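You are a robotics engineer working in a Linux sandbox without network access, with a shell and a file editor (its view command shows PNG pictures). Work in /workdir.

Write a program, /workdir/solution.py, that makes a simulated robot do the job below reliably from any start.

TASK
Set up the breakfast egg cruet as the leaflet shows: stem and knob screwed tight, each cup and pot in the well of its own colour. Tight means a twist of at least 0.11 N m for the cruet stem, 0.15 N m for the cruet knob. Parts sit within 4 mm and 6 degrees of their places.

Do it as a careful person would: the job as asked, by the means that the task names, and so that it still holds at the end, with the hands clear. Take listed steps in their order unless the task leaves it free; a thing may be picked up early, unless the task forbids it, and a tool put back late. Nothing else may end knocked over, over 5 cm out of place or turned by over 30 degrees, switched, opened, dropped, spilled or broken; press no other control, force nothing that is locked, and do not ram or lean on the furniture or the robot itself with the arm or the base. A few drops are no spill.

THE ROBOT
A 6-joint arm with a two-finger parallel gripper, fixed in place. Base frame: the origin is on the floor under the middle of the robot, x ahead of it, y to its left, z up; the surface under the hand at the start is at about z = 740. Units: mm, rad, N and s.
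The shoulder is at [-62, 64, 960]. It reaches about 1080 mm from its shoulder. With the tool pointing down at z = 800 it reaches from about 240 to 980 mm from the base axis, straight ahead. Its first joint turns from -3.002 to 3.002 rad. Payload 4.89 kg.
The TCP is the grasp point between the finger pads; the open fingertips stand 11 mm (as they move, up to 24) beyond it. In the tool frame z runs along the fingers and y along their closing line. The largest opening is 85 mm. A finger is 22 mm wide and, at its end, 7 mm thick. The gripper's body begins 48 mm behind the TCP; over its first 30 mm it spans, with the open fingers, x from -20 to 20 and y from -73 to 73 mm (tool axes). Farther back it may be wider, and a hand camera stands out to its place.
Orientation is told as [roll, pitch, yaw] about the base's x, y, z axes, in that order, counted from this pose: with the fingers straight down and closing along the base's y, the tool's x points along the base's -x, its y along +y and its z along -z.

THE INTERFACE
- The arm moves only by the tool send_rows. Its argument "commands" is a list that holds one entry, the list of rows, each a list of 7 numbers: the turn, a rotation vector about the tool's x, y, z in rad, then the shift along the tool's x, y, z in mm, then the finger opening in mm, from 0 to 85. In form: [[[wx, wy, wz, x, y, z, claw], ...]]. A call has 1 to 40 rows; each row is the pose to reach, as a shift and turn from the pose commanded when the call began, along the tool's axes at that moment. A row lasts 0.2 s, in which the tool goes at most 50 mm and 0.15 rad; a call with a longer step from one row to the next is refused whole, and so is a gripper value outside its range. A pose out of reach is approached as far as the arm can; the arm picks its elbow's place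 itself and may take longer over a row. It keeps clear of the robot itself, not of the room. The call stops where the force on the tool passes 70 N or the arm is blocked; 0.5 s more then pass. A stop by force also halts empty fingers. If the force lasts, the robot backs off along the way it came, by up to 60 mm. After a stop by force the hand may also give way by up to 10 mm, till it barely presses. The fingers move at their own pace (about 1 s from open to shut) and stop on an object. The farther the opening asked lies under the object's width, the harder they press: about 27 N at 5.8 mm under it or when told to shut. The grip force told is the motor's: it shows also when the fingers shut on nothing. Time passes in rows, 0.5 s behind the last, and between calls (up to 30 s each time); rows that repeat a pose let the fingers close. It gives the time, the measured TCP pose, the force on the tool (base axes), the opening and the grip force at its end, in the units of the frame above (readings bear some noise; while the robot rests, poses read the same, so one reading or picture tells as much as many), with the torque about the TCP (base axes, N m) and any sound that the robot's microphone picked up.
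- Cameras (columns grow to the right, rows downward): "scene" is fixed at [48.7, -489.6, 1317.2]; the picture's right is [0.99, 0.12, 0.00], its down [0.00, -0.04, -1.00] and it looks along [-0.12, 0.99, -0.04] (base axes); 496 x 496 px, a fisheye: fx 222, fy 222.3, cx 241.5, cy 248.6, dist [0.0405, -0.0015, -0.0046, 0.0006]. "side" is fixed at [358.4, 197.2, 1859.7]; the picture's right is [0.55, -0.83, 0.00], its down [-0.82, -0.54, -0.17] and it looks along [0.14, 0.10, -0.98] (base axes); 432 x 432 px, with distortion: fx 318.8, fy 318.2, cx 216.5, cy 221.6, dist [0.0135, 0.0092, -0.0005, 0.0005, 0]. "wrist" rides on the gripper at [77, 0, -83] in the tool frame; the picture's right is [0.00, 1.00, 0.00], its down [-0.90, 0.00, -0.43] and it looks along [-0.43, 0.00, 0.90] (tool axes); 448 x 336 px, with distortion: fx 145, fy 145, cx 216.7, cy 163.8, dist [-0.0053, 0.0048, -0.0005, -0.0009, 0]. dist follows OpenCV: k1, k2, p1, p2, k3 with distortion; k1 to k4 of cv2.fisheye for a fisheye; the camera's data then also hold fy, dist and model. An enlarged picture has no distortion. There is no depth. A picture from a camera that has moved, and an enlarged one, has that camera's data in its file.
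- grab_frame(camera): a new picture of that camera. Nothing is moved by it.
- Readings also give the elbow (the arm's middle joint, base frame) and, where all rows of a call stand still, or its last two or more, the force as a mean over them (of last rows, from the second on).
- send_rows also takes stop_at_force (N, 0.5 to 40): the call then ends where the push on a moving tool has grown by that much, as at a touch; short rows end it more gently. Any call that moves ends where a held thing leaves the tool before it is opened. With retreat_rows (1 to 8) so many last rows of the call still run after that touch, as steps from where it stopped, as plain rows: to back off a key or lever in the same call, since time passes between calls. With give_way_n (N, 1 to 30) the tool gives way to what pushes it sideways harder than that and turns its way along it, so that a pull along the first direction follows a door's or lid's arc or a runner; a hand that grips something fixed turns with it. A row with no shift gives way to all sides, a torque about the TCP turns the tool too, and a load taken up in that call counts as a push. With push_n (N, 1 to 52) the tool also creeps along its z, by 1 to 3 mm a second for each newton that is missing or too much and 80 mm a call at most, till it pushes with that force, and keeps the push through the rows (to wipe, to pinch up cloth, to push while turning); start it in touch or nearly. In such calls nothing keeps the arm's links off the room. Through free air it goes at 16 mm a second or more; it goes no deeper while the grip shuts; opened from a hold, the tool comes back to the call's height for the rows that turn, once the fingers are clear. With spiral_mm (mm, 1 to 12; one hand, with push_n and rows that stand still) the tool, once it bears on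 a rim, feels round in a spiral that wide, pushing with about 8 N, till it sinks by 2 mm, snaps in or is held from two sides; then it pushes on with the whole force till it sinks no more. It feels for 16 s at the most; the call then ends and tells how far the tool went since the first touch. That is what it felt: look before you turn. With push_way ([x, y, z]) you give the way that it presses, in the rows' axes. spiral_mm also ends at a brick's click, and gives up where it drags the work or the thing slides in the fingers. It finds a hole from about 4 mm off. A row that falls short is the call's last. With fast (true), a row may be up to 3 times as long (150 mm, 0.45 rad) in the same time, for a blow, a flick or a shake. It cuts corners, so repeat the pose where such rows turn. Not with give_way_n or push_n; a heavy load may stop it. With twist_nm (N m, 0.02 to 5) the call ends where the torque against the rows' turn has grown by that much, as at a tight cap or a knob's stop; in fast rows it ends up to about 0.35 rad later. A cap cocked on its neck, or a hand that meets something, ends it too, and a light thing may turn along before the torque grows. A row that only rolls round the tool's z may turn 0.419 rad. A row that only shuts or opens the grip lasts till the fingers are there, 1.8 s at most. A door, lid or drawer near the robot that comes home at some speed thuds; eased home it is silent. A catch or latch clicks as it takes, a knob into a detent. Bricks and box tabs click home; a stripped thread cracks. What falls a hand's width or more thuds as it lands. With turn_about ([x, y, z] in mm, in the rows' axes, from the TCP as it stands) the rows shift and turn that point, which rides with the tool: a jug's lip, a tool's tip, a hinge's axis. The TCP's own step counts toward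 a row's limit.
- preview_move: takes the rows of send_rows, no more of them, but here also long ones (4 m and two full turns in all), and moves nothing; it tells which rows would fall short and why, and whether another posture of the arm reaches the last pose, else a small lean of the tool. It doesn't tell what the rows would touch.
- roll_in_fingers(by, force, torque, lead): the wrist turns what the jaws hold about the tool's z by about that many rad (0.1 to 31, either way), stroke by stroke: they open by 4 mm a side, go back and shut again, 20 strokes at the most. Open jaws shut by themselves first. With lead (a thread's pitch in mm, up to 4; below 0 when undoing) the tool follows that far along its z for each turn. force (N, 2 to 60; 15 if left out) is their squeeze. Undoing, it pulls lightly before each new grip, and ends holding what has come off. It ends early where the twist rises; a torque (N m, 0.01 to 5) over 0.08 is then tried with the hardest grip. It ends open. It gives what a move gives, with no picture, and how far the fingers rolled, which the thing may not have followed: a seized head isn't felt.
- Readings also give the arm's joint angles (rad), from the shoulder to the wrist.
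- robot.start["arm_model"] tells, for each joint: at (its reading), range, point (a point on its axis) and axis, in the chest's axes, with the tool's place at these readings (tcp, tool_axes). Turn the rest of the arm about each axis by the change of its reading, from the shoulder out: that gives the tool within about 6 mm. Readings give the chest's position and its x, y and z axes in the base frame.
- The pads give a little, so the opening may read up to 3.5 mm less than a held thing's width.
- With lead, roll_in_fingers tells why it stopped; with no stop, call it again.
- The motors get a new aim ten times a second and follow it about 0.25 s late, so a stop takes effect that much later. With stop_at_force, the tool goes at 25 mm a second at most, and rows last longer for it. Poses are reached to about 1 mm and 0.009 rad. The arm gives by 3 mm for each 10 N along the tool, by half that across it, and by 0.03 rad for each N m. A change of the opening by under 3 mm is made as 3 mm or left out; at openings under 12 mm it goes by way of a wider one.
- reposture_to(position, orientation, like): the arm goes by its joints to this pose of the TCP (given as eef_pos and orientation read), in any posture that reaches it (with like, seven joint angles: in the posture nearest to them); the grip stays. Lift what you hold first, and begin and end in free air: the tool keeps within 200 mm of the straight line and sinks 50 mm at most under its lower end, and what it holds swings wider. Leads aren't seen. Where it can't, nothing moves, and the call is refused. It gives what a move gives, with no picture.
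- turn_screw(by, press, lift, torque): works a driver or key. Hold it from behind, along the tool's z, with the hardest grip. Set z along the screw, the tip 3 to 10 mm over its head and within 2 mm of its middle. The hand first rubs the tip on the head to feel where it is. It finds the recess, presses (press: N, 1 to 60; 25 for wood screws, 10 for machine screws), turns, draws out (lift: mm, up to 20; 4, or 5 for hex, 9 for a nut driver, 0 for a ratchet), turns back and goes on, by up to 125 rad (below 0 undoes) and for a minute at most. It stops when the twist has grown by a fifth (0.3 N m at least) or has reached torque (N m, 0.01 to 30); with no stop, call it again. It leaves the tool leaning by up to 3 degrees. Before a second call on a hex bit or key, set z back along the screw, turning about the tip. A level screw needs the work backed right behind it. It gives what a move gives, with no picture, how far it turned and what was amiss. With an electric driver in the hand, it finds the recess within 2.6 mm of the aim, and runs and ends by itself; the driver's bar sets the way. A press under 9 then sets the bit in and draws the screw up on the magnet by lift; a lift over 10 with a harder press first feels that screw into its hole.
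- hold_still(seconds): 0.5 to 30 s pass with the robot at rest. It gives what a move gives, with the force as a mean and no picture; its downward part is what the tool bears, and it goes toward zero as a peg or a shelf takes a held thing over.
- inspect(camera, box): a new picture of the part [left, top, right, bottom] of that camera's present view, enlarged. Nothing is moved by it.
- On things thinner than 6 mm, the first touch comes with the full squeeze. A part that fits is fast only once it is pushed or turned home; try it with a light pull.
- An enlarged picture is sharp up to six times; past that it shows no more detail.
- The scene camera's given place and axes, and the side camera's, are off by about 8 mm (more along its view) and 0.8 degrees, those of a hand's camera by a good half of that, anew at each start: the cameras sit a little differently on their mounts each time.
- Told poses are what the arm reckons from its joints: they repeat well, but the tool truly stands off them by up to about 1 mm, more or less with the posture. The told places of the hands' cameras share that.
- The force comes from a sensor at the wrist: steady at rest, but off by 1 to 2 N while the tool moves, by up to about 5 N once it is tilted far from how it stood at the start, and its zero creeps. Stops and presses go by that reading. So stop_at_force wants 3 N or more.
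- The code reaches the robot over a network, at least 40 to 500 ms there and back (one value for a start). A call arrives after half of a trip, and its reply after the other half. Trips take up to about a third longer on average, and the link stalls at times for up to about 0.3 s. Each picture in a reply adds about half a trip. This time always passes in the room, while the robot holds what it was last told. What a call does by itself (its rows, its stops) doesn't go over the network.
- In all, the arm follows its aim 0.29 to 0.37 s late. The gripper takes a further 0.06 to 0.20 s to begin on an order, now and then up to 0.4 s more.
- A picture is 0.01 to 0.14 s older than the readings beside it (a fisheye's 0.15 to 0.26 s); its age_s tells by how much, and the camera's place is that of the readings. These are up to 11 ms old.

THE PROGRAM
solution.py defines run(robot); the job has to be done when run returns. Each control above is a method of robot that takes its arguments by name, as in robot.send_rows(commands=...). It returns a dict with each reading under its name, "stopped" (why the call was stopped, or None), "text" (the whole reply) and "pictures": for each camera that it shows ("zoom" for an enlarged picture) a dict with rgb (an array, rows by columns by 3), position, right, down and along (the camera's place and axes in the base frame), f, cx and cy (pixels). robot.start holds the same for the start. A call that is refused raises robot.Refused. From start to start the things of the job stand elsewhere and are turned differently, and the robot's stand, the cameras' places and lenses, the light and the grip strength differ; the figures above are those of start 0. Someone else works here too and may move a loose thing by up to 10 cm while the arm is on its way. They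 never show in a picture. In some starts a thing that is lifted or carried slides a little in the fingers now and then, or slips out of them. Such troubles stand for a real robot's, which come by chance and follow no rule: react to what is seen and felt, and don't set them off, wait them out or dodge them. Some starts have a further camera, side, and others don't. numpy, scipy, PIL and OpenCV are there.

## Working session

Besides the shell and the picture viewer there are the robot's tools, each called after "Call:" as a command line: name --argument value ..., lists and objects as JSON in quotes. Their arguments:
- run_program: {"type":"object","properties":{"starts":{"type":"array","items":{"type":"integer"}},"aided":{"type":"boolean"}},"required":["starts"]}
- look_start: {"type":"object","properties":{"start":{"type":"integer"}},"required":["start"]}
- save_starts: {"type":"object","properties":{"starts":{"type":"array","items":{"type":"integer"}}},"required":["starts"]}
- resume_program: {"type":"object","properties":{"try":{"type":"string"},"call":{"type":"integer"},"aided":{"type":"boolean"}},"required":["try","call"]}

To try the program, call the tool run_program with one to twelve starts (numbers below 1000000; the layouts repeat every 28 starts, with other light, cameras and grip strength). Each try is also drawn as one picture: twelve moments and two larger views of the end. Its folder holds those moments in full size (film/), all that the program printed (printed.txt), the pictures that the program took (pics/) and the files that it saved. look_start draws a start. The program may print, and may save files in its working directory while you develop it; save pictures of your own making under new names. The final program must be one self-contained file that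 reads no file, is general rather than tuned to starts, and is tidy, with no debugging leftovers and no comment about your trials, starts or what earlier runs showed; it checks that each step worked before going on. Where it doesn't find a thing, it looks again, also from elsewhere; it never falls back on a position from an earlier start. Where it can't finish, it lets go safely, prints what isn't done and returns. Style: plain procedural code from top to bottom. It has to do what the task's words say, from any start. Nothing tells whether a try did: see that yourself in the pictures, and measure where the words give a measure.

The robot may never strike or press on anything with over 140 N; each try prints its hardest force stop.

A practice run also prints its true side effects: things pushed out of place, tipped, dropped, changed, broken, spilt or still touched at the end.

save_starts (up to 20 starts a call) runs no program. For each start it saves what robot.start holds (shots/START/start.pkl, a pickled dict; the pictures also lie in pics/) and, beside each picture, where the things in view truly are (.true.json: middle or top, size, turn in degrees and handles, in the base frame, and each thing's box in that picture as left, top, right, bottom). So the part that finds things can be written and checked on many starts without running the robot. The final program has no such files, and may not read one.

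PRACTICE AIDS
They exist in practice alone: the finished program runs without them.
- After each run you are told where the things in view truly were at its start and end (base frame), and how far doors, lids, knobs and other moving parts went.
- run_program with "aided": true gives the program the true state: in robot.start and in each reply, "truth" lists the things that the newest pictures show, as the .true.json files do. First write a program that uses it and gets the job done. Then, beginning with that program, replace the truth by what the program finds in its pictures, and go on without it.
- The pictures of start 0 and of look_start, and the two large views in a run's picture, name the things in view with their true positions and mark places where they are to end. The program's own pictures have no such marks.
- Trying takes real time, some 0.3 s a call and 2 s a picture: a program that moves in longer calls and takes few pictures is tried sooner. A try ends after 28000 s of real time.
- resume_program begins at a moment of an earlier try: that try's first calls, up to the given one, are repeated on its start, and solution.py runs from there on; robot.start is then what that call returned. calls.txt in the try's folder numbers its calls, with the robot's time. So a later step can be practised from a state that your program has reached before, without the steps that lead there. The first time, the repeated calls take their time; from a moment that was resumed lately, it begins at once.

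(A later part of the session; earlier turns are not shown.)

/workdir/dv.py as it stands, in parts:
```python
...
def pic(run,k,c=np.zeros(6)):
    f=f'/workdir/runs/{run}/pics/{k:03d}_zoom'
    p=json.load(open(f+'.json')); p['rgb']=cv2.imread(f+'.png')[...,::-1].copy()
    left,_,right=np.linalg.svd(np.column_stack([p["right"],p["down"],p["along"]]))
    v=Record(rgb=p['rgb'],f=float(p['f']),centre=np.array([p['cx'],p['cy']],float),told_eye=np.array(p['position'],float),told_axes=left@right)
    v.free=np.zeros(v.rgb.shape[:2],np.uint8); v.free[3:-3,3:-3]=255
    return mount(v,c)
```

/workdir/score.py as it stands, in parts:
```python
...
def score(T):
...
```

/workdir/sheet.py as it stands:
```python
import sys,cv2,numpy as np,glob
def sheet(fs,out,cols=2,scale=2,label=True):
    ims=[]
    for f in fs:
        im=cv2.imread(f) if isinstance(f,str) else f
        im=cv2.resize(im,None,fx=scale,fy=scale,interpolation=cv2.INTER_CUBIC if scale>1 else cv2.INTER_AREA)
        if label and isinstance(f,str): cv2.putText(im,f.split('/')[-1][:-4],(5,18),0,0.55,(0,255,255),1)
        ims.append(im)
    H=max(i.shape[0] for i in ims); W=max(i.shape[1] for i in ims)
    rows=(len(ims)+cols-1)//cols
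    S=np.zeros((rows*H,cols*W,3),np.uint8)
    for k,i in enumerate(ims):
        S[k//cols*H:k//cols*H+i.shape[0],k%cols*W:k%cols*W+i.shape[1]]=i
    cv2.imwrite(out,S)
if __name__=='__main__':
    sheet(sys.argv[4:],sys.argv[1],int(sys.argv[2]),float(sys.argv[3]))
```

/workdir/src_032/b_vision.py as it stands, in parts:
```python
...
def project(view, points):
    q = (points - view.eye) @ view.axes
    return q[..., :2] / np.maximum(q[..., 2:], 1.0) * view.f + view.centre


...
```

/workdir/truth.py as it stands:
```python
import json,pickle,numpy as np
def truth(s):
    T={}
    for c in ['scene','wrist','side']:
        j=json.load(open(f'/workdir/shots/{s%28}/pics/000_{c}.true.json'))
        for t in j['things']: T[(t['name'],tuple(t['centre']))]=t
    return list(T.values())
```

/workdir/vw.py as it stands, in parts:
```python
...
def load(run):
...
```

Call:
run_program --starts '[145,146,147,148,149,150,151,152,153,154,155,156]'

```text
start 145: the program ran to its end; ended at 1360 s after 544 calls; force stops 0; side effects: none; picture: runs/032_start145/film.png
truly, at the start (base frame, mm): cruet base middle [605.0, -280.0, 755.0], turned -90.0 degrees; spoon ring middle [778.0, -734.0, 750.0], turned -50.0 degrees; red egg cup middle [610.0, -58.0, 763.0], turned 12.0 degrees; boiled egg middle [407.0, -454.0, 768.0], turned -91.0 degrees; egg spoon middle [894.0, 42.0, 812.0], turned -119.0 degrees; yellow egg cup middle [721.0, 235.0, 763.0], turned -162.0 degrees; boiled egg middle [490.0, -519.0, 768.0], turned -90.0 degrees; egg spoon middle [867.0, -5.0, 812.0], turned -119.0 degrees; green egg cup middle [741.0, -211.0, 763.0], turned -143.0 degrees; boiled egg middle [578.0, -746.0, 768.0], turned -65.0 degrees; egg spoon middle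 [841.0, -52.0, 812.0], turned -119.0 degrees; blue egg cup middle [700.0, -90.0, 763.0], turned 83.0 degrees; boiled egg middle [506.0, -605.0, 768.0], turned -167.0 degrees; egg spoon middle [814.0, -99.0, 812.0], turned -119.0 degrees; salt pot middle [437.0, -43.0, 770.0], turned 71.0 degrees; pepper pot middle [730.0, 111.0, 770.0], turned 29.0 degrees
truly, at the end (base frame, mm): cruet base middle [605.0, -280.0, 755.0], turned -90.0 degrees; spoon ring middle [605.0, -279.0, 858.0], turned -90.0 degrees; red egg cup middle [556.0, -221.0, 773.0], turned -3.0 degrees; boiled egg middle [555.0, -336.0, 804.0], turned 8.0 degrees; egg spoon middle [605.0, -244.0, 844.0], turned 180.0 degrees; yellow egg cup middle [555.0, -336.0, 773.0], turned -140.0 degrees; boiled egg middle [654.0, -336.0, 804.0], turned 82.0 degrees; egg spoon middle [638.0, -279.0, 844.0], turned 89.0 degrees; green egg cup middle [655.0, -222.0, 773.0], turned 134.0 degrees; boiled egg middle [555.0, -221.0, 804.0], turned -44.0 degrees; egg spoon middle [571.0, -279.0, 844.0], turned -90.0 degrees; blue egg cup middle [655.0, -337.0, 773.0], turned -142.0 degrees; boiled egg middle [655.0, -223.0, 804.0], turned 134.0 degrees; egg spoon middle [605.0, -313.0, 844.0], turned 0.0 degrees; salt pot middle [605.0, -164.0, 780.0], turned 72.0 degrees; pepper pot middle [604.0, -396.0, 780.0], turned -17.0 degrees
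The cruet is set up.

start 146: the program ran to its end; ended at 1178 s after 466 calls; force stops 0; side effects: none; picture: runs/032_start146/film.png
truly, at the start (base frame, mm): cruet base middle [580.0, 331.0, 755.0], turned -46.0 degrees; spoon ring middle [691.0, 454.0, 750.0], turned 54.0 degrees; red egg cup middle [601.0, 514.0, 763.0], turned 2.0 degrees; boiled egg middle [1045.0, 222.0, 768.0], turned -73.0 degrees; egg spoon middle [443.0, 725.0, 812.0], turned -51.0 degrees; yellow egg cup middle [559.0, 786.0, 763.0], turned 46.0 degrees; boiled egg middle [803.0, -105.0, 768.0], turned -88.0 degrees; egg spoon middle [477.0, 684.0, 812.0], turned -51.0 degrees; green egg cup middle [362.0, 621.0, 763.0], turned -42.0 degrees; boiled egg middle [982.0, 181.0, 768.0], turned 89.0 degrees; egg spoon middle [512.0, 642.0, 812.0], turned -51.0 degrees; blue egg cup middle [240.0, 465.0, 763.0], turned 138.0 degrees; boiled egg middle [801.0, 343.0, 768.0], turned -122.0 degrees; egg spoon middle [546.0, 600.0, 812.0], turned -51.0 degrees; salt pot middle [306.0, 783.0, 770.0], turned -142.0 degrees; pepper pot middle [320.0, 407.0, 770.0], turned -3.0 degrees
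truly, at the end (base frame, mm): cruet base middle [579.0, 333.0, 755.0], turned -46.0 degrees; spoon ring middle [579.0, 333.0, 858.0], turned 45.0 degrees; red egg cup middle [502.0, 340.0, 773.0], turned -13.0 degrees; boiled egg middle [502.0, 339.0, 804.0], turned -60.0 degrees; egg spoon middle [555.0, 358.0, 844.0], turned -136.0 degrees; yellow egg cup middle [583.0, 256.0, 773.0], turned 99.0 degrees; boiled egg middle [574.0, 409.0, 804.0], turned -143.0 degrees; egg spoon middle [604.0, 356.0, 844.0], turned 133.0 degrees; green egg cup middle [574.0, 410.0, 773.0], turned -163.0 degrees; boiled egg middle [584.0, 256.0, 804.0], turned 159.0 degrees; egg spoon middle [555.0, 310.0, 844.0], turned -45.0 degrees; blue egg cup middle [655.0, 326.0, 773.0], turned -131.0 degrees; boiled egg middle [655.0, 327.0, 804.0], turned 23.0 degrees; egg spoon middle [603.0, 309.0, 844.0], turned 44.0 degrees; salt pot middle [497.0, 416.0, 780.0], turned -179.0 degrees; pepper pot middle [658.0, 249.0, 780.0], turned -39.0 degrees
The cruet is set up.

start 147: the program ran to its end; ended at 1310 s after 502 calls; force stops 0; side effects: none; picture: runs/032_start147/film.png
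truly, at the start (base frame, mm): cruet base middle [541.0, 211.0, 755.0], turned -134.0 degrees; spoon ring middle [846.0, 276.0, 750.0], turned -34.0 degrees; red egg cup middle [525.0, 423.0, 763.0], turned 116.0 degrees; boiled egg middle [690.0, -3.0, 768.0], turned 161.0 degrees; egg spoon middle [366.0, 638.0, 812.0], turned -24.0 degrees; yellow egg cup middle [394.0, 338.0, 763.0], turned -42.0 degrees; boiled egg middle [600.0, 35.0, 768.0], turned -72.0 degrees; egg spoon middle [416.0, 616.0, 812.0], turned -24.0 degrees; green egg cup middle [240.0, 469.0, 763.0], turned -131.0 degrees; boiled egg middle [777.0, 357.0, 768.0], turned 175.0 degrees; egg spoon middle [465.0, 594.0, 812.0], turned -24.0 degrees; blue egg cup middle [335.0, 443.0, 763.0], turned -24.0 degrees; boiled egg middle [835.0, 54.0, 768.0], turned -34.0 degrees; egg spoon middle [515.0, 572.0, 812.0], turned -24.0 degrees; salt pot middle [309.0, 561.0, 770.0], turned 139.0 degrees; pepper pot middle [427.0, 471.0, 770.0], turned 49.0 degrees
truly, at the end (base frame, mm): cruet base middle [542.0, 210.0, 755.0], turned -133.0 degrees; spoon ring middle [542.0, 210.0, 858.0], turned -42.0 degrees; red egg cup middle [545.0, 286.0, 773.0], turned 10.0 degrees; boiled egg middle [467.0, 203.0, 804.0], turned -162.0 degrees; egg spoon middle [564.0, 236.0, 844.0], turned 137.0 degrees; yellow egg cup middle [467.0, 203.0, 773.0], turned -62.0 degrees; boiled egg middle [545.0, 286.0, 804.0], turned -142.0 degrees; egg spoon middle [517.0, 233.0, 844.0], turned -134.0 degrees; green egg cup middle [619.0, 220.0, 773.0], turned -20.0 degrees; boiled egg middle [619.0, 218.0, 804.0], turned -34.0 degrees; egg spoon middle [519.0, 185.0, 844.0], turned -42.0 degrees; blue egg cup middle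 [539.0, 134.0, 773.0], turned -1.0 degrees; boiled egg middle [539.0, 134.0, 804.0], turned 42.0 degrees; egg spoon middle [567.0, 189.0, 844.0], turned 47.0 degrees; salt pot middle [620.0, 294.0, 780.0], turned 102.0 degrees; pepper pot middle [463.0, 125.0, 780.0], turned 12.0 degrees
The cruet is set up.

start 148: the program ran to its end; ended at 1240 s after 503 calls; force stops 0; side effects: none; picture: runs/032_start148/film.png
truly, at the start (base frame, mm): cruet base middle [612.0, 348.0, 755.0], turned 40.0 degrees; spoon ring middle [1048.0, 336.0, 750.0], turned -57.0 degrees; red egg cup middle [387.0, 775.0, 763.0], turned -39.0 degrees; boiled egg middle [696.0, 202.0, 768.0], turned -26.0 degrees; egg spoon middle [497.0, 782.0, 812.0], turned -45.0 degrees; yellow egg cup middle [640.0, 815.0, 763.0], turned -77.0 degrees; boiled egg middle [984.0, 210.0, 768.0], turned 131.0 degrees; egg spoon middle [536.0, 744.0, 812.0], turned -45.0 degrees; green egg cup middle [569.0, 516.0, 763.0], turned 77.0 degrees; boiled egg middle [1091.0, 241.0, 768.0], turned 166.0 degrees; egg spoon middle [574.0, 706.0, 812.0], turned -45.0 degrees; blue egg cup middle [382.0, 522.0, 763.0], turned 71.0 degrees; boiled egg middle [706.0, 92.0, 768.0], turned -167.0 degrees; egg spoon middle [612.0, 668.0, 812.0], turned -45.0 degrees; salt pot middle [286.0, 799.0, 770.0], turned -122.0 degrees; pepper pot middle [435.0, 592.0, 770.0], turned -174.0 degrees
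truly, at the end (base frame, mm): cruet base middle [612.0, 347.0, 755.0], turned 40.0 degrees; spoon ring middle [611.0, 347.0, 858.0], turned -51.0 degrees; red egg cup middle [599.0, 272.0, 773.0], turned -38.0 degrees; boiled egg middle [689.0, 347.0, 804.0], turned 123.0 degrees; egg spoon middle [589.0, 373.0, 844.0], turned -141.0 degrees; yellow egg cup middle [689.0, 346.0, 773.0], turned 51.0 degrees; boiled egg middle [535.0, 349.0, 804.0], turned 146.0 degrees; egg spoon middle [637.0, 368.0, 844.0], turned 130.0 degrees; green egg cup middle [535.0, 349.0, 773.0], turned 63.0 degrees; boiled egg middle [600.0, 271.0, 804.0], turned -143.0 degrees; egg spoon middle [584.0, 326.0, 844.0], turned -50.0 degrees; blue egg cup middle [624.0, 422.0, 773.0], turned -52.0 degrees; boiled egg middle [623.0, 422.0, 804.0], turned 117.0 degrees; egg spoon middle [633.0, 322.0, 844.0], turned 40.0 degrees; salt pot middle [522.0, 272.0, 780.0], turned -175.0 degrees; pepper pot middle [700.0, 422.0, 780.0], turned 163.0 degrees
The cruet is set up.

start 149: the program ran to its end; ended at 1220 s after 494 calls; force stops 0; side effects: none; picture: runs/032_start149/film.png
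truly, at the start (base frame, mm): cruet base middle [431.0, 333.0, 755.0], turned -30.0 degrees; spoon ring middle [815.0, 364.0, 750.0], turned -65.0 degrees; red egg cup middle [215.0, 729.0, 763.0], turned -178.0 degrees; boiled egg middle [622.0, 387.0, 768.0], turned 34.0 degrees; egg spoon middle [331.0, 747.0, 812.0], turned -45.0 degrees; yellow egg cup middle [408.0, 816.0, 763.0], turned 8.0 degrees; boiled egg middle [790.0, 92.0, 768.0], turned -147.0 degrees; egg spoon middle [369.0, 709.0, 812.0], turned -45.0 degrees; green egg cup middle [340.0, 557.0, 763.0], turned -36.0 degrees; boiled egg middle [873.0, 260.0, 768.0], turned 51.0 degrees; egg spoon middle [407.0, 671.0, 812.0], turned -45.0 degrees; blue egg cup middle [541.0, 496.0, 763.0], turned 171.0 degrees; boiled egg middle [560.0, 46.0, 768.0], turned 124.0 degrees; egg spoon middle [445.0, 633.0, 812.0], turned -45.0 degrees; salt pot middle [56.0, 609.0, 770.0], turned 136.0 degrees; pepper pot middle [264.0, 526.0, 770.0], turned -175.0 degrees
truly, at the end (base frame, mm): cruet base middle [430.0, 333.0, 755.0], turned -29.0 degrees; spoon ring middle [429.0, 333.0, 858.0], turned -30.0 degrees; red egg cup middle [355.0, 318.0, 773.0], turned 144.0 degrees; boiled egg middle [455.0, 261.0, 804.0], turned 104.0 degrees; egg spoon middle [399.0, 350.0, 844.0], turned -120.0 degrees; yellow egg cup middle [455.0, 261.0, 773.0], turned 8.0 degrees; boiled egg middle [504.0, 348.0, 804.0], turned 26.0 degrees; egg spoon middle [446.0, 362.0, 844.0], turned 150.0 degrees; green egg cup middle [404.0, 405.0, 773.0], turned -141.0 degrees; boiled egg middle [356.0, 318.0, 804.0], turned 75.0 degrees; egg spoon middle [413.0, 303.0, 844.0], turned -29.0 degrees; blue egg cup middle [504.0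, 349.0, 773.0], turned -54.0 degrees; boiled egg middle [404.0, 406.0, 804.0], turned 81.0 degrees; egg spoon middle [459.0, 316.0, 844.0], turned 61.0 degrees; salt pot middle [328.0, 389.0, 780.0], turned 99.0 degrees; pepper pot middle [530.0, 275.0, 780.0], turned 148.0 degrees
The cruet is set up.

start 150: the program ran to its end; ended at 1183 s after 493 calls; force stops 0; side effects: none; picture: runs/032_start150/film.png
truly, at the start (base frame, mm): cruet base middle [699.0, 366.0, 755.0], turned -44.0 degrees; spoon ring middle [1083.0, 296.0, 750.0], turned 26.0 degrees; red egg cup middle [765.0, 505.0, 763.0], turned -138.0 degrees; boiled egg middle [712.0, 79.0, 768.0], turned -168.0 degrees; egg spoon middle [461.0, 695.0, 812.0], turned -30.0 degrees; yellow egg cup middle [521.0, 276.0, 763.0], turned 20.0 degrees; boiled egg middle [1075.0, 101.0, 768.0], turned -162.0 degrees; egg spoon middle [508.0, 668.0, 812.0], turned -30.0 degrees; green egg cup middle [690.0, 571.0, 763.0], turned -112.0 degrees; boiled egg middle [778.0, 6.0, 768.0], turned 89.0 degrees; egg spoon middle [555.0, 641.0, 812.0], turned -30.0 degrees; blue egg cup middle [380.0, 730.0, 763.0], turned -118.0 degrees; boiled egg middle [856.0, 395.0, 768.0], turned -144.0 degrees; egg spoon middle [601.0, 614.0, 812.0], turned -30.0 degrees; salt pot middle [612.0, 711.0, 770.0], turned -104.0 degrees; pepper pot middle [420.0, 461.0, 770.0], turned -14.0 degrees
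truly, at the end (base frame, mm): cruet base middle [698.0, 365.0, 755.0], turned -44.0 degrees; spoon ring middle [697.0, 366.0, 858.0], turned 45.0 degrees; red egg cup middle [622.0, 369.0, 773.0], turned -153.0 degrees; boiled egg middle [692.0, 441.0, 804.0], turned 131.0 degrees; egg spoon middle [673.0, 389.0, 844.0], turned -134.0 degrees; yellow egg cup middle [705.0, 289.0, 773.0], turned 80.0 degrees; boiled egg middle [703.0, 289.0, 804.0], turned -86.0 degrees; egg spoon middle [722.0, 389.0, 844.0], turned 135.0 degrees; green egg cup middle [691.0, 440.0, 773.0], turned 150.0 degrees; boiled egg middle [622.0, 369.0, 804.0], turned 112.0 degrees; egg spoon middle [674.0, 341.0, 844.0], turned -43.0 degrees; blue egg cup middle [773.0, 362.0, 773.0], turned 25.0 degrees; boiled egg middle [773.0, 361.0, 804.0], turned -2.0 degrees; egg spoon middle [722.0, 341.0, 844.0], turned 47.0 degrees; salt pot middle [614.0, 446.0, 780.0], turned -88.0 degrees; pepper pot middle [781.0, 285.0, 780.0], turned -36.0 degrees
The cruet is set up.

start 151: the program ran to its end; ended at 1155 s after 483 calls; force stops 0; side effects: none; picture: runs/032_start151/film.png
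truly, at the start (base frame, mm): cruet base middle [611.0, 419.0, 755.0], turned -42.0 degrees; spoon ring middle [805.0, 470.0, 750.0], turned 139.0 degrees; red egg cup middle [441.0, 610.0, 763.0], turned 73.0 degrees; boiled egg middle [681.0, 188.0, 768.0], turned -68.0 degrees; egg spoon middle [434.0, 792.0, 812.0], turned -45.0 degrees; yellow egg cup middle [269.0, 561.0, 763.0], turned 40.0 degrees; boiled egg middle [895.0, 140.0, 768.0], turned 164.0 degrees; egg spoon middle [472.0, 753.0, 812.0], turned -45.0 degrees; green egg cup middle [698.0, 539.0, 763.0], turned -35.0 degrees; boiled egg middle [1039.0, 378.0, 768.0], turned -100.0 degrees; egg spoon middle [510.0, 715.0, 812.0], turned -45.0 degrees; blue egg cup middle [428.0, 405.0, 763.0], turned -41.0 degrees; boiled egg middle [938.0, 357.0, 768.0], turned 108.0 degrees; egg spoon middle [549.0, 677.0, 812.0], turned -45.0 degrees; salt pot middle [636.0, 597.0, 770.0], turned -37.0 degrees; pepper pot middle [284.0, 798.0, 770.0], turned -20.0 degrees
truly, at the end (base frame, mm): cruet base middle [610.0, 419.0, 755.0], turned -42.0 degrees; spoon ring middle [610.0, 418.0, 858.0], turned 137.0 degrees; red egg cup middle [534.0, 421.0, 773.0], turned 51.0 degrees; boiled egg middle [686.0, 418.0, 804.0], turned 120.0 degrees; egg spoon middle [584.0, 441.0, 844.0], turned -132.0 degrees; yellow egg cup middle [620.0, 344.0, 773.0], turned 55.0 degrees; boiled egg middle [620.0, 344.0, 804.0], turned -113.0 degrees; egg spoon middle [634.0, 442.0, 844.0], turned 137.0 degrees; green egg cup middle [600.0, 495.0, 773.0], turned -126.0 degrees; boiled egg middle [535.0, 420.0, 804.0], turned -89.0 degrees; egg spoon middle [586.0, 394.0, 844.0], turned -42.0 degrees; blue egg cup middle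 [686.0, 417.0, 773.0], turned 86.0 degrees; boiled egg middle [601.0, 495.0, 804.0], turned 34.0 degrees; egg spoon middle [635.0, 395.0, 844.0], turned 48.0 degrees; salt pot middle [524.0, 496.0, 780.0], turned -52.0 degrees; pepper pot middle [696.0, 341.0, 780.0], turned -72.0 degrees
The cruet is set up.

start 152: the program ran to its end; ended at 1368 s after 513 calls; force stops 0; side effects: none; picture: runs/032_start152/film.png
truly, at the start (base frame, mm): cruet base middle [564.0, 312.0, 755.0], turned 47.0 degrees; spoon ring middle [748.0, 261.0, 750.0], turned 153.0 degrees; red egg cup middle [376.0, 330.0, 763.0], turned 64.0 degrees; boiled egg middle [1004.0, 160.0, 768.0], turned -49.0 degrees; egg spoon middle [450.0, 623.0, 812.0], turned -47.0 degrees; yellow egg cup middle [377.0, 476.0, 763.0], turned 74.0 degrees; boiled egg middle [616.0, 98.0, 768.0], turned -84.0 degrees; egg spoon middle [487.0, 583.0, 812.0], turned -47.0 degrees; green egg cup middle [309.0, 392.0, 763.0], turned -37.0 degrees; boiled egg middle [891.0, -11.0, 768.0], turned 25.0 degrees; egg spoon middle [524.0, 544.0, 812.0], turned -47.0 degrees; blue egg cup middle [438.0, 404.0, 763.0], turned 98.0 degrees; boiled egg middle [909.0, 153.0, 768.0], turned 46.0 degrees; egg spoon middle [561.0, 505.0, 812.0], turned -47.0 degrees; salt pot middle [242.0, 499.0, 770.0], turned -67.0 degrees; pepper pot middle [322.0, 642.0, 770.0], turned -112.0 degrees
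truly, at the end (base frame, mm): cruet base middle [563.0, 314.0, 755.0], turned 48.0 degrees; spoon ring middle [563.0, 313.0, 858.0], turned -134.0 degrees; red egg cup middle [561.0, 238.0, 773.0], turned 101.0 degrees; boiled egg middle [561.0, 238.0, 804.0], turned 21.0 degrees; egg spoon middle [588.0, 338.0, 844.0], turned 138.0 degrees; yellow egg cup middle [638.0, 324.0, 773.0], turned -166.0 degrees; boiled egg middle [564.0, 390.0, 804.0], turned -159.0 degrees; egg spoon middle [538.0, 337.0, 844.0], turned -132.0 degrees; green egg cup middle [487.0, 305.0, 773.0], turned -52.0 degrees; boiled egg middle [637.0, 323.0, 804.0], turned -154.0 degrees; egg spoon middle [539.0, 288.0, 844.0], turned -41.0 degrees; blue egg cup middle [564.0, 391.0, 773.0], turned 0.0 degrees; boiled egg middle [487.0, 305.0, 804.0], turned 180.0 degrees; egg spoon middle [587.0, 290.0, 844.0], turned 48.0 degrees; salt pot middle [484.0, 227.0, 780.0], turned -105.0 degrees; pepper pot middle [640.0, 399.0, 780.0], turned -149.0 degrees
The cruet is set up.

start 153: the program ran to its end; ended at 1307 s after 488 calls; force stops 0; side effects: none; picture: runs/032_start153/film.png
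truly, at the start (base frame, mm): cruet base middle [499.0, -47.0, 755.0], turned -63.0 degrees; spoon ring middle [730.0, -170.0, 750.0], turned -150.0 degrees; red egg cup middle [623.0, 280.0, 763.0], turned 162.0 degrees; boiled egg middle [663.0, -531.0, 768.0], turned 134.0 degrees; egg spoon middle [784.0, 246.0, 812.0], turned -93.0 degrees; yellow egg cup middle [376.0, 226.0, 763.0], turned 124.0 degrees; boiled egg middle [394.0, -457.0, 768.0], turned 80.0 degrees; egg spoon middle [781.0, 192.0, 812.0], turned -93.0 degrees; green egg cup middle [821.0, 401.0, 763.0], turned 69.0 degrees; boiled egg middle [736.0, -36.0, 768.0], turned -161.0 degrees; egg spoon middle [778.0, 138.0, 812.0], turned -93.0 degrees; blue egg cup middle [683.0, 144.0, 763.0], turned 0.0 degrees; boiled egg middle [795.0, -409.0, 768.0], turned 72.0 degrees; egg spoon middle [775.0, 84.0, 812.0], turned -93.0 degrees; salt pot middle [695.0, 309.0, 770.0], turned -172.0 degrees; pepper pot middle [524.0, 194.0, 770.0], turned 85.0 degrees
truly, at the end (base frame, mm): cruet base middle [500.0, -46.0, 755.0], turned -63.0 degrees; spoon ring middle [499.0, -46.0, 858.0], turned -154.0 degrees; red egg cup middle [429.0, -18.0, 773.0], turned 117.0 degrees; boiled egg middle [482.0, -121.0, 804.0], turned -114.0 degrees; egg spoon middle [529.0, -31.0, 844.0], turned 116.0 degrees; yellow egg cup middle [482.0, -121.0, 773.0], turned 161.0 degrees; boiled egg middle [429.0, -18.0, 804.0], turned 110.0 degrees; egg spoon middle [485.0, -15.0, 844.0], turned -153.0 degrees; green egg cup middle [519.0, 27.0, 773.0], turned -36.0 degrees; boiled egg middle [518.0, 28.0, 804.0], turned 95.0 degrees; egg spoon middle [469.0, -62.0, 844.0], turned -62.0 degrees; blue egg cup middle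 [572.0, -75.0, 773.0], turned 180.0 degrees; boiled egg middle [571.0, -75.0, 804.0], turned -110.0 degrees; egg spoon middle [513.0, -76.0, 844.0], turned 27.0 degrees; salt pot middle [447.0, 57.0, 780.0], turned 158.0 degrees; pepper pot middle [553.0, -149.0, 780.0], turned 48.0 degrees
The cruet is set up.

start 154: the program ran to its end; ended at 2240 s after 779 calls; force stops 0; side effects: none; picture: runs/032_start154/film.png
truly, at the start (base frame, mm): cruet base middle [591.0, 495.0, 755.0], turned 34.0 degrees; spoon ring middle [936.0, 407.0, 750.0], turned -22.0 degrees; red egg cup middle [500.0, 629.0, 763.0], turned -160.0 degrees; boiled egg middle [660.0, 307.0, 768.0], turned -144.0 degrees; egg spoon middle [462.0, 817.0, 812.0], turned -45.0 degrees; yellow egg cup middle [349.0, 548.0, 763.0], turned 38.0 degrees; boiled egg middle [554.0, 248.0, 768.0], turned 138.0 degrees; egg spoon middle [501.0, 779.0, 812.0], turned -45.0 degrees; green egg cup middle [263.0, 747.0, 763.0], turned 117.0 degrees; boiled egg middle [711.0, 100.0, 768.0], turned -70.0 degrees; egg spoon middle [539.0, 741.0, 812.0], turned -45.0 degrees; blue egg cup middle [295.0, 633.0, 763.0], turned -140.0 degrees; boiled egg middle [772.0, 447.0, 768.0], turned 107.0 degrees; egg spoon middle [577.0, 703.0, 812.0], turned -45.0 degrees; salt pot middle [588.0, 867.0, 770.0], turned -154.0 degrees; pepper pot middle [375.0, 721.0, 770.0], turned -13.0 degrees
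truly, at the end (base frame, mm): cruet base middle [591.0, 496.0, 755.0], turned 35.0 degrees; spoon ring middle [592.0, 496.0, 858.0], turned 37.0 degrees; red egg cup middle [572.0, 423.0, 773.0], turned -151.0 degrees; boiled egg middle [669.0, 489.0, 804.0], turned -8.0 degrees; egg spoon middle [572.0, 524.0, 844.0], turned -146.0 degrees; yellow egg cup middle [668.0, 489.0, 773.0], turned 136.0 degrees; boiled egg middle [610.0, 570.0, 804.0], turned 7.0 degrees; egg spoon middle [618.0, 517.0, 844.0], turned 125.0 degrees; green egg cup middle [515.0, 505.0, 773.0], turned 66.0 degrees; boiled egg middle [573.0, 422.0, 804.0], turned -13.0 degrees; egg spoon middle [564.0, 476.0, 844.0], turned -55.0 degrees; blue egg cup middle [609.0, 570.0, 773.0], turned 77.0 degrees; boiled egg middle [515.0, 505.0, 804.0], turned 98.0 degrees; egg spoon middle [613.0, 470.0, 844.0], turned 35.0 degrees; salt pot middle [496.0, 430.0, 780.0], turned -60.0 degrees; pepper pot middle [687.0, 562.0, 780.0], turned -60.0 degrees
Trouble with the spoon: it slipped out of the fingers.
Trouble with the spoon: it slipped out of the fingers.
The cruet is set up.

start 155: the program ran to its end; ended at 1171 s after 481 calls; force stops 0; side effects: none; picture: runs/032_start155/film.png
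truly, at the start (base frame, mm): cruet base middle [518.0, 310.0, 755.0], turned -42.0 degrees; spoon ring middle [954.0, 106.0, 750.0], turned 45.0 degrees; red egg cup middle [332.0, 411.0, 763.0], turned -89.0 degrees; boiled egg middle [685.0, 474.0, 768.0], turned 174.0 degrees; egg spoon middle [323.0, 665.0, 812.0], turned -39.0 degrees; yellow egg cup middle [246.0, 517.0, 763.0], turned -68.0 degrees; boiled egg middle [701.0, 118.0, 768.0], turned -147.0 degrees; egg spoon middle [365.0, 631.0, 812.0], turned -39.0 degrees; green egg cup middle [522.0, 510.0, 763.0], turned 12.0 degrees; boiled egg middle [780.0, 347.0, 768.0], turned -75.0 degrees; egg spoon middle [407.0, 598.0, 812.0], turned -39.0 degrees; blue egg cup middle [242.0, 718.0, 763.0], turned 112.0 degrees; boiled egg middle [851.0, 280.0, 768.0], turned 74.0 degrees; egg spoon middle [449.0, 564.0, 812.0], turned -39.0 degrees; salt pot middle [110.0, 584.0, 770.0], turned -143.0 degrees; pepper pot middle [412.0, 788.0, 770.0], turned -17.0 degrees
truly, at the end (base frame, mm): cruet base middle [517.0, 310.0, 755.0], turned -42.0 degrees; spoon ring middle [517.0, 309.0, 858.0], turned 48.0 degrees; red egg cup middle [440.0, 311.0, 773.0], turned -104.0 degrees; boiled egg middle [592.0, 307.0, 804.0], turned -60.0 degrees; egg spoon middle [492.0, 332.0, 844.0], turned -132.0 degrees; yellow egg cup middle [527.0, 234.0, 773.0], turned -45.0 degrees; boiled egg middle [440.0, 311.0, 804.0], turned -179.0 degrees; egg spoon middle [540.0, 333.0, 844.0], turned 138.0 degrees; green egg cup middle [507.0, 385.0, 773.0], turned -49.0 degrees; boiled egg middle [527.0, 234.0, 804.0], turned -7.0 degrees; egg spoon middle [495.0, 284.0, 844.0], turned -42.0 degrees; blue egg cup middle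 [592.0, 308.0, 773.0], turned -147.0 degrees; boiled egg middle [507.0, 385.0, 804.0], turned 0.0 degrees; egg spoon middle [543.0, 287.0, 844.0], turned 49.0 degrees; salt pot middle [430.0, 386.0, 780.0], turned 165.0 degrees; pepper pot middle [603.0, 232.0, 780.0], turned -70.0 degrees
The cruet is set up.

start 156: the program ran to its end; ended at 1164 s after 467 calls; force stops 0; side effects: none; picture: runs/032_start156/film.png
truly, at the start (base frame, mm): cruet base middle [550.0, 319.0, 755.0], turned -143.0 degrees; spoon ring middle [943.0, 266.0, 750.0], turned 172.0 degrees; red egg cup middle [465.0, 505.0, 763.0], turned 15.0 degrees; boiled egg middle [724.0, -19.0, 768.0], turned 76.0 degrees; egg spoon middle [417.0, 682.0, 812.0], turned -37.0 degrees; yellow egg cup middle [333.0, 524.0, 763.0], turned -155.0 degrees; boiled egg middle [809.0, 295.0, 768.0], turned 50.0 degrees; egg spoon middle [460.0, 649.0, 812.0], turned -37.0 degrees; green egg cup middle [278.0, 719.0, 763.0], turned -8.0 degrees; boiled egg middle [798.0, 12.0, 768.0], turned 107.0 degrees; egg spoon middle [503.0, 616.0, 812.0], turned -37.0 degrees; blue egg cup middle [226.0, 562.0, 763.0], turned 71.0 degrees; boiled egg middle [964.0, 112.0, 768.0], turned 67.0 degrees; egg spoon middle [546.0, 583.0, 812.0], turned -37.0 degrees; salt pot middle [584.0, 812.0, 770.0], turned 176.0 degrees; pepper pot middle [320.0, 644.0, 770.0], turned -99.0 degrees
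truly, at the end (base frame, mm): cruet base middle [551.0, 318.0, 755.0], turned -143.0 degrees; spoon ring middle [551.0, 317.0, 858.0], turned -142.0 degrees; red egg cup middle [566.0, 393.0, 773.0], turned -105.0 degrees; boiled egg middle [627.0, 315.0, 804.0], turned -111.0 degrees; egg spoon middle [578.0, 338.0, 844.0], turned 127.0 degrees; yellow egg cup middle [475.0, 323.0, 773.0], turned 167.0 degrees; boiled egg middle [536.0, 243.0, 804.0], turned 95.0 degrees; egg spoon middle [530.0, 345.0, 844.0], turned -144.0 degrees; green egg cup middle [628.0, 314.0, 773.0], turned 90.0 degrees; boiled egg middle [475.0, 324.0, 804.0], turned 124.0 degrees; egg spoon middle [525.0, 296.0, 844.0], turned -61.0 degrees; blue egg cup middle [536.0, 243.0, 773.0], turned 63.0 degrees; boiled egg middle [566.0, 393.0, 804.0], turned -13.0 degrees; egg spoon middle [572.0, 291.0, 844.0], turned 38.0 degrees; salt pot middle [643.0, 389.0, 780.0], turned 124.0 degrees; pepper pot middle [459.0, 248.0, 780.0], turned -144.0 degrees
The cruet is set up.
```

```bash
cd /workdir; cmp solution.py final_032.py && echo same; ls runs/032_start156; cat runs/032_start156/printed.txt; cat > /tmp/end032.py <<'EOF'
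import sys; sys.path.insert(0,'/workdir')
from score import score
E={145:"605,-280,-90|605,-279,-90|556,-221;555,-336;655,-222;655,-337|555,-336;654,-336;555,-221;655,-223|605,-244,180;638,-279,89;571,-279,-90;605,-313,0|605,-164;604,-396",
146:"579,333,-46|579,333,45|502,340;583,256;574,410;655,326|502,339;574,409;584,256;655,327|555,358,-136;604,356,133;555,310,-45;603,309,44|497,416;658,249",
147:"542,210,-133|542,210,-42|545,286;467,203;619,220;539,134|467,203;545,286;619,218;539,134|564,236,137;517,233,-134;519,185,-42;567,189,47|620,294;463,125",
148:"612,347,40|611,347,-51|599,272;689,346;535,349;624,422|689,347;535,349;600,271;623,422|589,373,-141;637,368,130;584,326,-50;633,322,40|522,272;700,422",
149:"430,333,-29|429,333,-30|355,318;455,261;404,405;504,349|455,261;504,348;356,318;404,406|399,350,-120;446,362,150;413,303,-29;459,316,61|328,389;530,275",
150:"698,365,-44|697,366,45|622,369;705,289;691,440;773,362|692,441;703,289;622,369;773,361|673,389,-134;722,389,135;674,341,-43;722,341,47|614,446;781,285",
151:"610,419,-42|610,418,137|534,421;620,344;600,495;686,417|686,418;620,344;535,420;601,495|584,441,-132;634,442,137;586,394,-42;635,395,48|524,496;696,341",
152:"563,314,48|563,313,-134|561,238;638,324;487,305;564,391|561,238;564,390;637,323;487,305|588,338,138;538,337,-132;539,288,-41;587,290,48|484,227;640,399",
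153:"500,-46,-63|499,-46,-154|429,-18;482,-121;519,27;572,-75|482,-121;429,-18;518,28;571,-75|529,-31,116;485,-15,-153;469,-62,-62;513,-76,27|447,57;553,-149",
154:"591,496,35|592,496,37|572,423;668,489;515,505;609,570|669,489;610,570;573,422;515,505|572,524,-146;618,517,125;564,476,-55;613,470,35|496,430;687,562",
155:"517,310,-42|517,309,48|440,311;527,234;507,385;592,308|592,307;440,311;527,234;507,385|492,332,-132;540,333,138;495,284,-42;543,287,49|430,386;603,232",
156:"551,318,-143|551,317,-142|566,393;475,323;628,314;536,243|627,315;536,243;475,324;566,393|578,338,127;530,345,-144;525,296,-61;572,291,38|643,389;459,248"}
import numpy as np
for s,t in E.items():
    T=[]
    for (n,z),g in zip((('cruet base',755),('ring',858),('cup',773),('egg',804),('spoon',844),('pot',780)),t.split('|')):
        for x in g.split(';'):
            v=[float(a) for a in x.split(',')]; T.append((n,[v[0],v[1],z],0,v[2] if len(v)>2 else 0))
    a=np.radians(T[0][3]); R=np.array([[np.cos(a),-np.sin(a)],[np.sin(a),np.cos(a)]])
    print(s,score(T),[tuple(np.sign(np.round((np.array(c[:2])-T[0][1][:2])@R/50)).astype(int).tolist()) for n,c,_,_ in T if n in('cup','pot')])
EOF
python3 /tmp/end032.py
```

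```text
same
calls.txt
film
film.png
pics
printed.txt
solution.py
The cruet is set up.
145 ok  ring1 1.0 t0 y0 | cup4 2.0 t0 | egg4 2.2 t0 | spoon4 2.0 t0 y0,-1,0,0 | pot2 1.0 t0 [(-1, -1), (1, -1), (-1, 1), (1, 1), (-1, 0), (1, 0)]
146 ok  ring1 0.0 t0 y1 | cup4 0.9 t0 | egg4 1.2 t0 | spoon4 0.8 t0 y0,-1,1,0 | pot2 1.7 t0 [(-1, -1), (1, -1), (-1, 1), (1, 1), (-1, 0), (1, 0)]
147 ok  ring1 0.0 t0 y1 | cup4 1.9 t0 | egg4 1.7 t0 | spoon4 2.2 t0 y0,-1,1,0 | pot2 1.4 t0 [(-1, -1), (1, -1), (-1, 1), (1, 1), (-1, 0), (1, 0)]
148 ok  ring1 1.0 t0 y-1 | cup4 1.1 t0 | egg4 1.4 t0 | spoon4 2.1 t0 y-1,0,0,0 | pot2 1.2 t0 [(-1, -1), (1, -1), (-1, 1), (1, 1), (-1, 0), (1, 0)]
149 ok  ring1 1.0 t0 y-1 | cup4 1.5 t0 | egg4 1.5 t0 | spoon4 1.4 t0 y-1,-1,0,0 | pot2 2.3 t0 [(-1, -1), (1, -1), (-1, 1), (1, 1), (-1, 0), (1, 0)]
150 ok  ring1 1.4 t0 y-1 | cup4 2.0 t0 | egg4 2.0 t0 | spoon4 0.7 t0 y0,-1,1,1 | pot2 0.7 t0 [(-1, -1), (1, -1), (-1, 1), (1, 1), (-1, 0), (1, 0)]
151 ok  ring1 1.0 t0 y-1 | cup4 1.0 t0 | egg4 1.7 t0 | spoon4 2.6 t0 y0,-1,0,0 | pot2 0.7 t0 [(-1, -1), (1, -1), (-1, 1), (1, 1), (-1, 0), (1, 0)]
152 ok  ring1 1.0 t0 y-2 | cup4 1.0 t0 | egg4 2.1 t0 | spoon4 2.6 t0 y0,0,1,0 | pot2 1.6 t0 [(-1, -1), (1, -1), (-1, 1), (1, 1), (-1, 0), (1, 0)]
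153 ok  ring1 1.0 t0 y-1 | cup4 1.6 t0 | egg4 1.0 t0 | spoon4 2.5 t0 y-1,0,1,0 | pot2 0.5 t0 [(-1, -1), (1, -1), (-1, 1), (1, 1), (-1, 0), (1, 0)]
154 ok  ring1 1.0 t0 y2 | cup4 1.3 t0 | egg4 1.9 t0 | spoon4 3.1 t0 y-1,0,0,0 | pot2 1.1 t0 [(-1, -1), (1, -1), (-1, 1), (1, 1), (-1, 0), (1, 0)]
155 ok  ring1 1.0 t0 y0 | cup4 1.6 t0 | egg4 2.1 t0 | spoon4 2.3 t0 y0,0,0,1 | pot2 1.8 t0 [(-1, -1), (1, -1), (-1, 1), (1, 1), (-1, 0), (1, 0)]
156 BAD ring1 1.0 t0 y1 | cup4 1.2 t0 | egg4 2.1 t0 | spoon4 1.9 t0 y0,-1,-8,1 | pot2 1.4 t0 [(-1, -1), (1, -1), (-1, 1), (1, 1), (-1, 0), (1, 0)]
```

View /workdir/runs/032_start156/film.png

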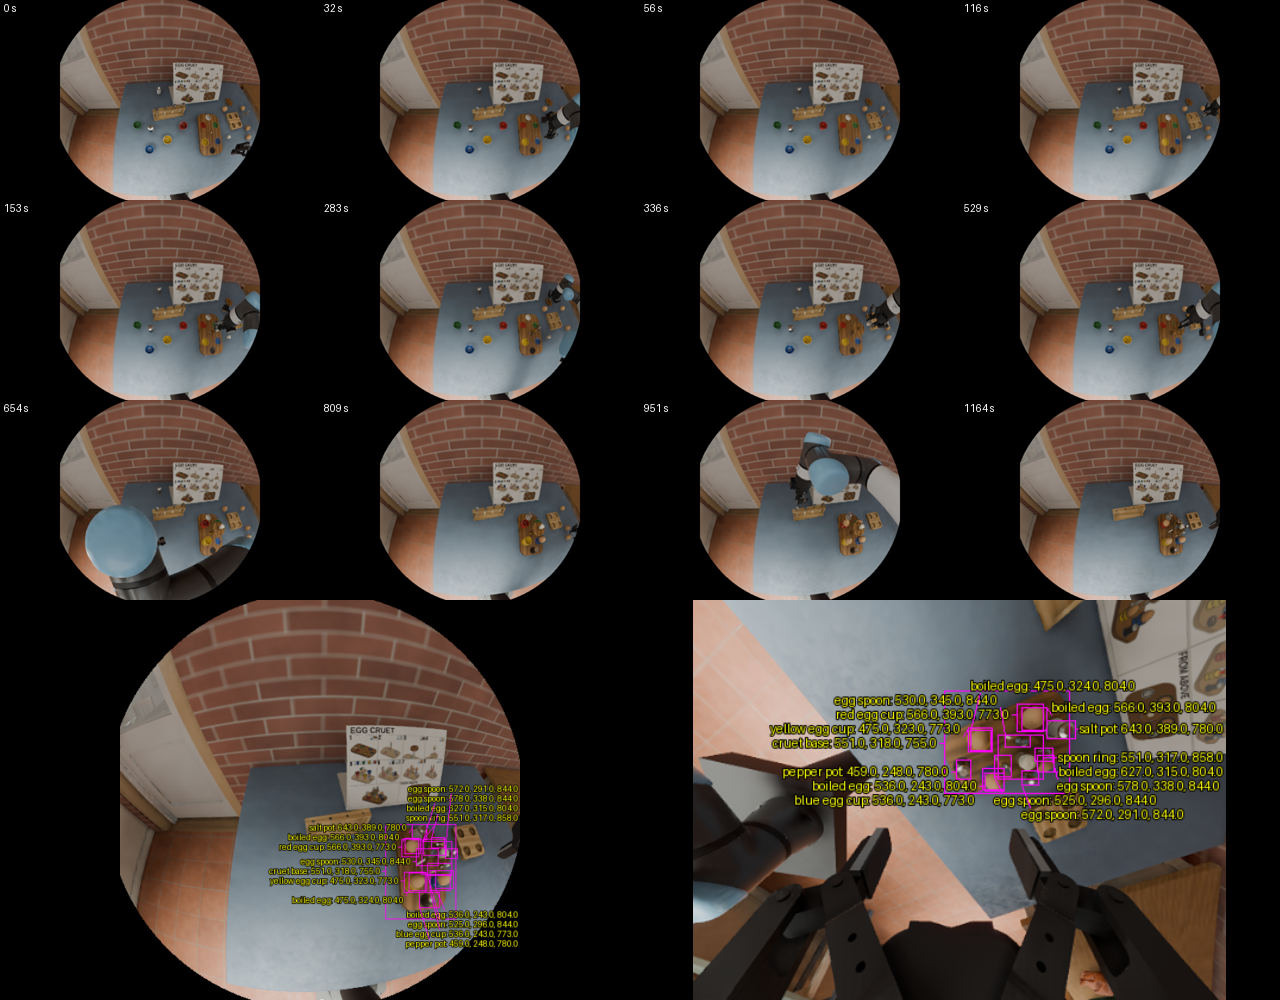

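```bash
cd /workdir; export OMP_NUM_THREADS=1 OPENBLAS_NUM_THREADS=1; tail -175 runs/032_start156/calls.txt | awk '{printf "%s:%s:%s ", $1,$2,substr($4,1,4)} END{print ""}'; ls runs/032_start156/pics | tail -3; cat > t45.py <<'EOF'
from dv import *
import os
run='032_start156'
P=[(int(os.path.basename(f).split('_')[0]),json.load(open(f))) for f in sorted(glob.glob(f'runs/{run}/pics/*_zoom.json'))]
heads=np.array([[578,338],[530,345],[525,296],[572,291]])
for n,p in P[-85:]:
    v=pic(run,n); uv=project(v,np.c_[heads,np.full(4,880.)]); d=np.linalg.norm(uv-[224,168],axis=1)
    print(n,np.round(p['position']),round(p['f']),d.argmin(),round(d.min()),end=' | ')
EOF
python3 t45.py
```

```text
293:872.3:insp 294:874.7:send 295:875.9:send 296:877.1:send 297:880.9:send 298:882.1:send 299:883.7:send 300:885.5:send 301:885.6:insp 302:891.3:send 303:895.1:send 304:895.2:insp 305:897.1:send 306:898.4:send 307:901.4:send 308:902.6:send 309:903.8:send 310:905.6:send 311:905.8:insp 312:907.9:send 313:912.9:send 314:916.1:send 315:916.3:insp 316:916.7:insp 317:919.0:send 318:920.2:send 319:924.2:send 320:925.4:send 321:927.2:send 322:929.1:send 323:929.2:insp 324:946.2:send 325:951.1:send 326:951.2:insp 327:953.2:send 328:954.4:send 329:955.6:send 330:958.7:send 331:960.7:send 332:965.5:send 333:970.6:send 334:975.4:send 335:978.2:send 336:978.3:insp 337:978.7:insp 338:981.3:send 339:984.1:send 340:988.4:send 341:990.0:send 342:991.6:send 343:993.2:send 344:994.6:send 345:996.4:send 346:996.6:insp 347:1002.2:send 348:1005.8:send 349:1005.9:insp 350:1007.9:send 351:1009.1:send 352:1010.3:send 353:1013.4:send 354:1015.0:send 355:1019.8:send 356:1024.8:send 357:1027.8:send 358:1028.0:insp 359:1028.3:insp 360:1031.0:send 361:1032.2:send 362:1033.4:send 363:1036.0:send 364:1040.2:send 365:1041.7:send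 366:1043.3:send 367:1045.1:send 368:1046.5:send 369:1048.3:send 370:1048.5:insp 371:1053.3:send 372:1053.5:insp 373:1055.5:send 374:1058.5:send 375:1060.3:send 376:1065.1:send 377:1070.1:send 378:1071.7:send 379:1071.9:insp 380:1072.2:insp 381:1074.7:send 382:1077.3:send 383:1080.7:send 384:1082.3:send 385:1083.8:send 386:1085.2:send 387:1087.0:send 388:1087.1:insp 389:1091.9:send 390:1092.1:insp 391:1094.2:send 392:1097.2:send 393:1098.8:send 394:1103.6:send 395:1108.6:send 396:1110.0:send 397:1110.2:insp 398:1110.6:insp 399:1113.0:send 400:1115.8:send 401:1120.0:send 402:1121.7:send 403:1123.3:send 404:1125.1:send 405:1126.5:send 406:1128.3:send 407:1128.5:insp 408:1133.2:send 409:1135.4:send 410:1135.6:insp 411:1135.8:insp 412:1136.1:insp 413:1136.3:insp 414:1136.5:insp 415:1136.7:insp 416:1136.9:insp 417:1137.2:insp 418:1137.4:insp 419:1137.6:insp 420:1137.8:insp 421:1138.0:insp 422:1138.3:insp 423:1138.5:insp 424:1138.7:insp 425:1138.9:insp 426:1139.2:insp 427:1139.4:insp 428:1143.9:send 429:1144.0:insp 430:1144.3:insp 431:1144.5:insp 432:1144.7:insp 433:1145.0:insp 434:1145.2:insp 435:1145.4:insp 436:1145.6:insp 437:1145.8:insp 438:1146.0:insp 439:1146.3:insp 440:1146.5:insp 441:1146.7:insp 442:1146.9:insp 443:1147.2:insp 444:1147.4:insp 445:1147.6:insp 446:1147.8:insp 447:1152.7:send 448:1154.0:send 449:1154.1:insp 450:1154.3:insp 451:1154.5:insp 452:1154.8:insp 453:1155.0:insp 454:1155.2:insp 455:1155.4:insp 456:1155.6:insp 457:1155.8:insp 458:1156.1:insp 459:1156.3:insp 460:1156.5:insp 461:1156.7:insp 462:1157.0:insp 463:1157.2:insp 464:1157.4:insp 465:1157.6:insp 466:1157.9:insp 467:1163.9:send 
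505_zoom.png
506_zoom.json
506_zoom.png
294 [650.   0. 935.] 730 3 223023 | 301 [650.  -0. 861.] 367 3 106723 | 306 [699. 283. 938.] 317 0 137 | 307 [699. 283. 939.] 845 0 721 | 313 [699. 283. 979.] 816 0 444 | 316 [723.  21. 937.] 719 3 225411 | 323 [723.  21. 861.] 370 3 108931 | 327 [401. 303. 939.] 317 1 145 | 328 [401. 303. 939.] 845 2 723 | 336 [401. 304. 979.] 790 2 425 | 339 [880. 111. 931.] 708 3 243514 | 347 [882. 111. 857.] 357 3 112401 | 351 [556. 473. 934.] 307 0 120 | 352 [556. 473. 934.] 812 0 677 | 359 [555. 476. 973.] 764 0 417 | 363 [ 497.  620. 1012.] 179 1 54749 | 373 [ 523.  412. 1070.] 438 3 101 | 374 [ 523.  412. 1070.] 846 1 104 | 383 [ 516.  420. 1052.] 846 0 38 | 387 [ 540.  588. 1013.] 179 1 2417 | 396 [ 459.  288. 1070.] 442 0 99 | 397 [ 459.  288. 1070.] 846 2 102 | 408 [ 452.  285. 1054.] 846 1 42 | 410 [ 423.  677. 1013.] 179 0 175 | 418 [ 468.  370. 1070.] 442 3 109 | 419 [ 468.  370. 1070.] 846 1 109 | 427 [ 467.  374. 1075.] 846 2 29 | 429 [ 466.  643. 1013.] 179 0 171 | 436 [ 499.  234. 1070.] 446 0 110 | 437 [ 499.  234. 1070.] 846 2 108 | 447 [ 493.  230. 1054.] 846 3 44 | 450 [ 629.  205. 1083.] 179 3 39 | 451 [ 629.  205. 1083.] 845 3 24 | 452 [ 629.  205. 1083.] 845 3 59 | 453 [ 629.  205. 1083.] 845 1 91 | 454 [ 629.  205. 1083.] 845 0 53 | 455 [ 629.  205. 1083.] 845 2 40 | 456 [ 629.  205. 1083.] 846 3 233 | 457 [ 629.  205. 1083.] 845 3 229 | 458 [ 629.  205. 1084.] 846 0 236 | 459 [ 629.  205. 1083.] 845 2 222 | 460 [ 629.  205. 1083.] 845 3 221 | 461 [ 629.  205. 1083.] 846 3 228 | 462 [ 629.  205. 1084.] 844 2 30 | 463 [ 629.  205. 1083.] 845 0 39 | 464 [ 629.  205. 1083.] 845 0 46 | 465 [ 629.  205. 1083.] 845 1 50 | 466 [ 629.  205. 1083.] 845 2 40 | 467 [ 629.  205. 1084.] 845 3 35 | 469 [ 436.  244. 1083.] 179 2 38 | 470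 [ 436.  244. 1083.] 845 2 26 | 471 [ 436.  244. 1083.] 845 2 60 | 472 [ 436.  244. 1083.] 845 0 87 | 473 [ 436.  244. 1083.] 845 1 25 | 474 [ 436.  244. 1083.] 845 2 234 | 475 [ 436.  244. 1083.] 845 3 24 | 476 [ 436.  244. 1083.] 846 2 225 | 477 [ 436.  244. 1083.] 844 0 3 | 478 [ 436.  244. 1083.] 845 2 342 | 479 [ 436.  244. 1083.] 846 2 221 | 480 [ 436.  244. 1083.] 845 3 26 | 481 [ 436.  244. 1083.] 845 2 222 | 482 [ 436.  244. 1083.] 844 1 25 | 483 [ 436.  244. 1083.] 845 0 45 | 484 [ 436.  244. 1083.] 845 1 38 | 485 [ 436.  244. 1083.] 845 2 27 | 486 [ 436.  244. 1083.] 845 3 42 | 489 [ 519.  450. 1083.] 179 1 42 | 490 [ 519.  450. 1083.] 845 1 51 | 491 [ 519.  450. 1083.] 845 1 65 | 492 [ 519.  450. 1083.] 845 3 96 | 493 [ 519.  450. 1083.] 846 1 265 | 494 [ 519.  450. 1083.] 846 1 181 | 495 [ 519.  450. 1083.] 845 0 85 | 496 [ 519.  450. 1083.] 845 2 52 | 497 [ 519.  450. 1083.] 845 0 271 | 498 [ 519.  450. 1083.] 846 2 184 | 499 [ 519.  450. 1083.] 845 2 6 | 500 [ 519.  450. 1083.] 845 0 85 | 501 [ 519.  450. 1083.] 846 1 184 | 502 [ 519.  450. 1083.] 845 1 247 | 503 [ 519.  450. 1083.] 845 0 37 | 504 [ 519.  450. 1083.] 845 1 32 | 505 [ 519.  450. 1083.] 845 2 51 | 506 [ 519.  450. 1083.] 844 3 46 | 
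```

```bash
cd /workdir; for r in 017 020 023 024 029; do python3 score.py $r | sed 's/.*spoon\([0-9]\) \([0-9.]*\) t\([0-9]*\) y\([-0-9,]*\).*/\4/' | tr '\n' ' '; echo; done
```

```text
2,-1,1,3 1,-3,1,0 -2,-2,1,-3 0,0,0,1 -1,-3,0,0 0,1,-1,1 -5,-5,1,0 -1,-6,-2,-1 4,3,1,2 5,3,4,2 -81,3,-44,0 94,94,94,94 
0,-1,-2,-14 -180,0,-2,-3 0,0,-3,-4 1,0,-3,-170 1,0,-5,-2 0,-16,-3,25 2,1,-4,-4 109,109,109,109 -2,1,1,0 0,-119,28,0 1,1,-56,116 -1,1,-120,-1 
0,0,0,0 0,1,1,1 0,0,0,0 0,0,1,1 -1,-1,0,0 0,1,1,1 0,-31,0,1 0,0,1,1 -1,0,0,0 0,1,0,0 -1,0,0,0 -1,1,1,0 
-1,2,75,75 0,8,72,72 0,0,0,19 0,-1,0,0 0,0,1,0 0,0,-14,151 0,19,1,177 -1,0,0,1 -24,67,0,-1 165,165,165,165 
0,0,1,1 0,0,2,1 0,0,0,0 0,1,1,1 0,1,1,1 -1,-1,1,0 0,-1,0,0 0,0,0,1 0,0,0,1 0,0,0,0 1,0,0,0 1,0,1,1 
```

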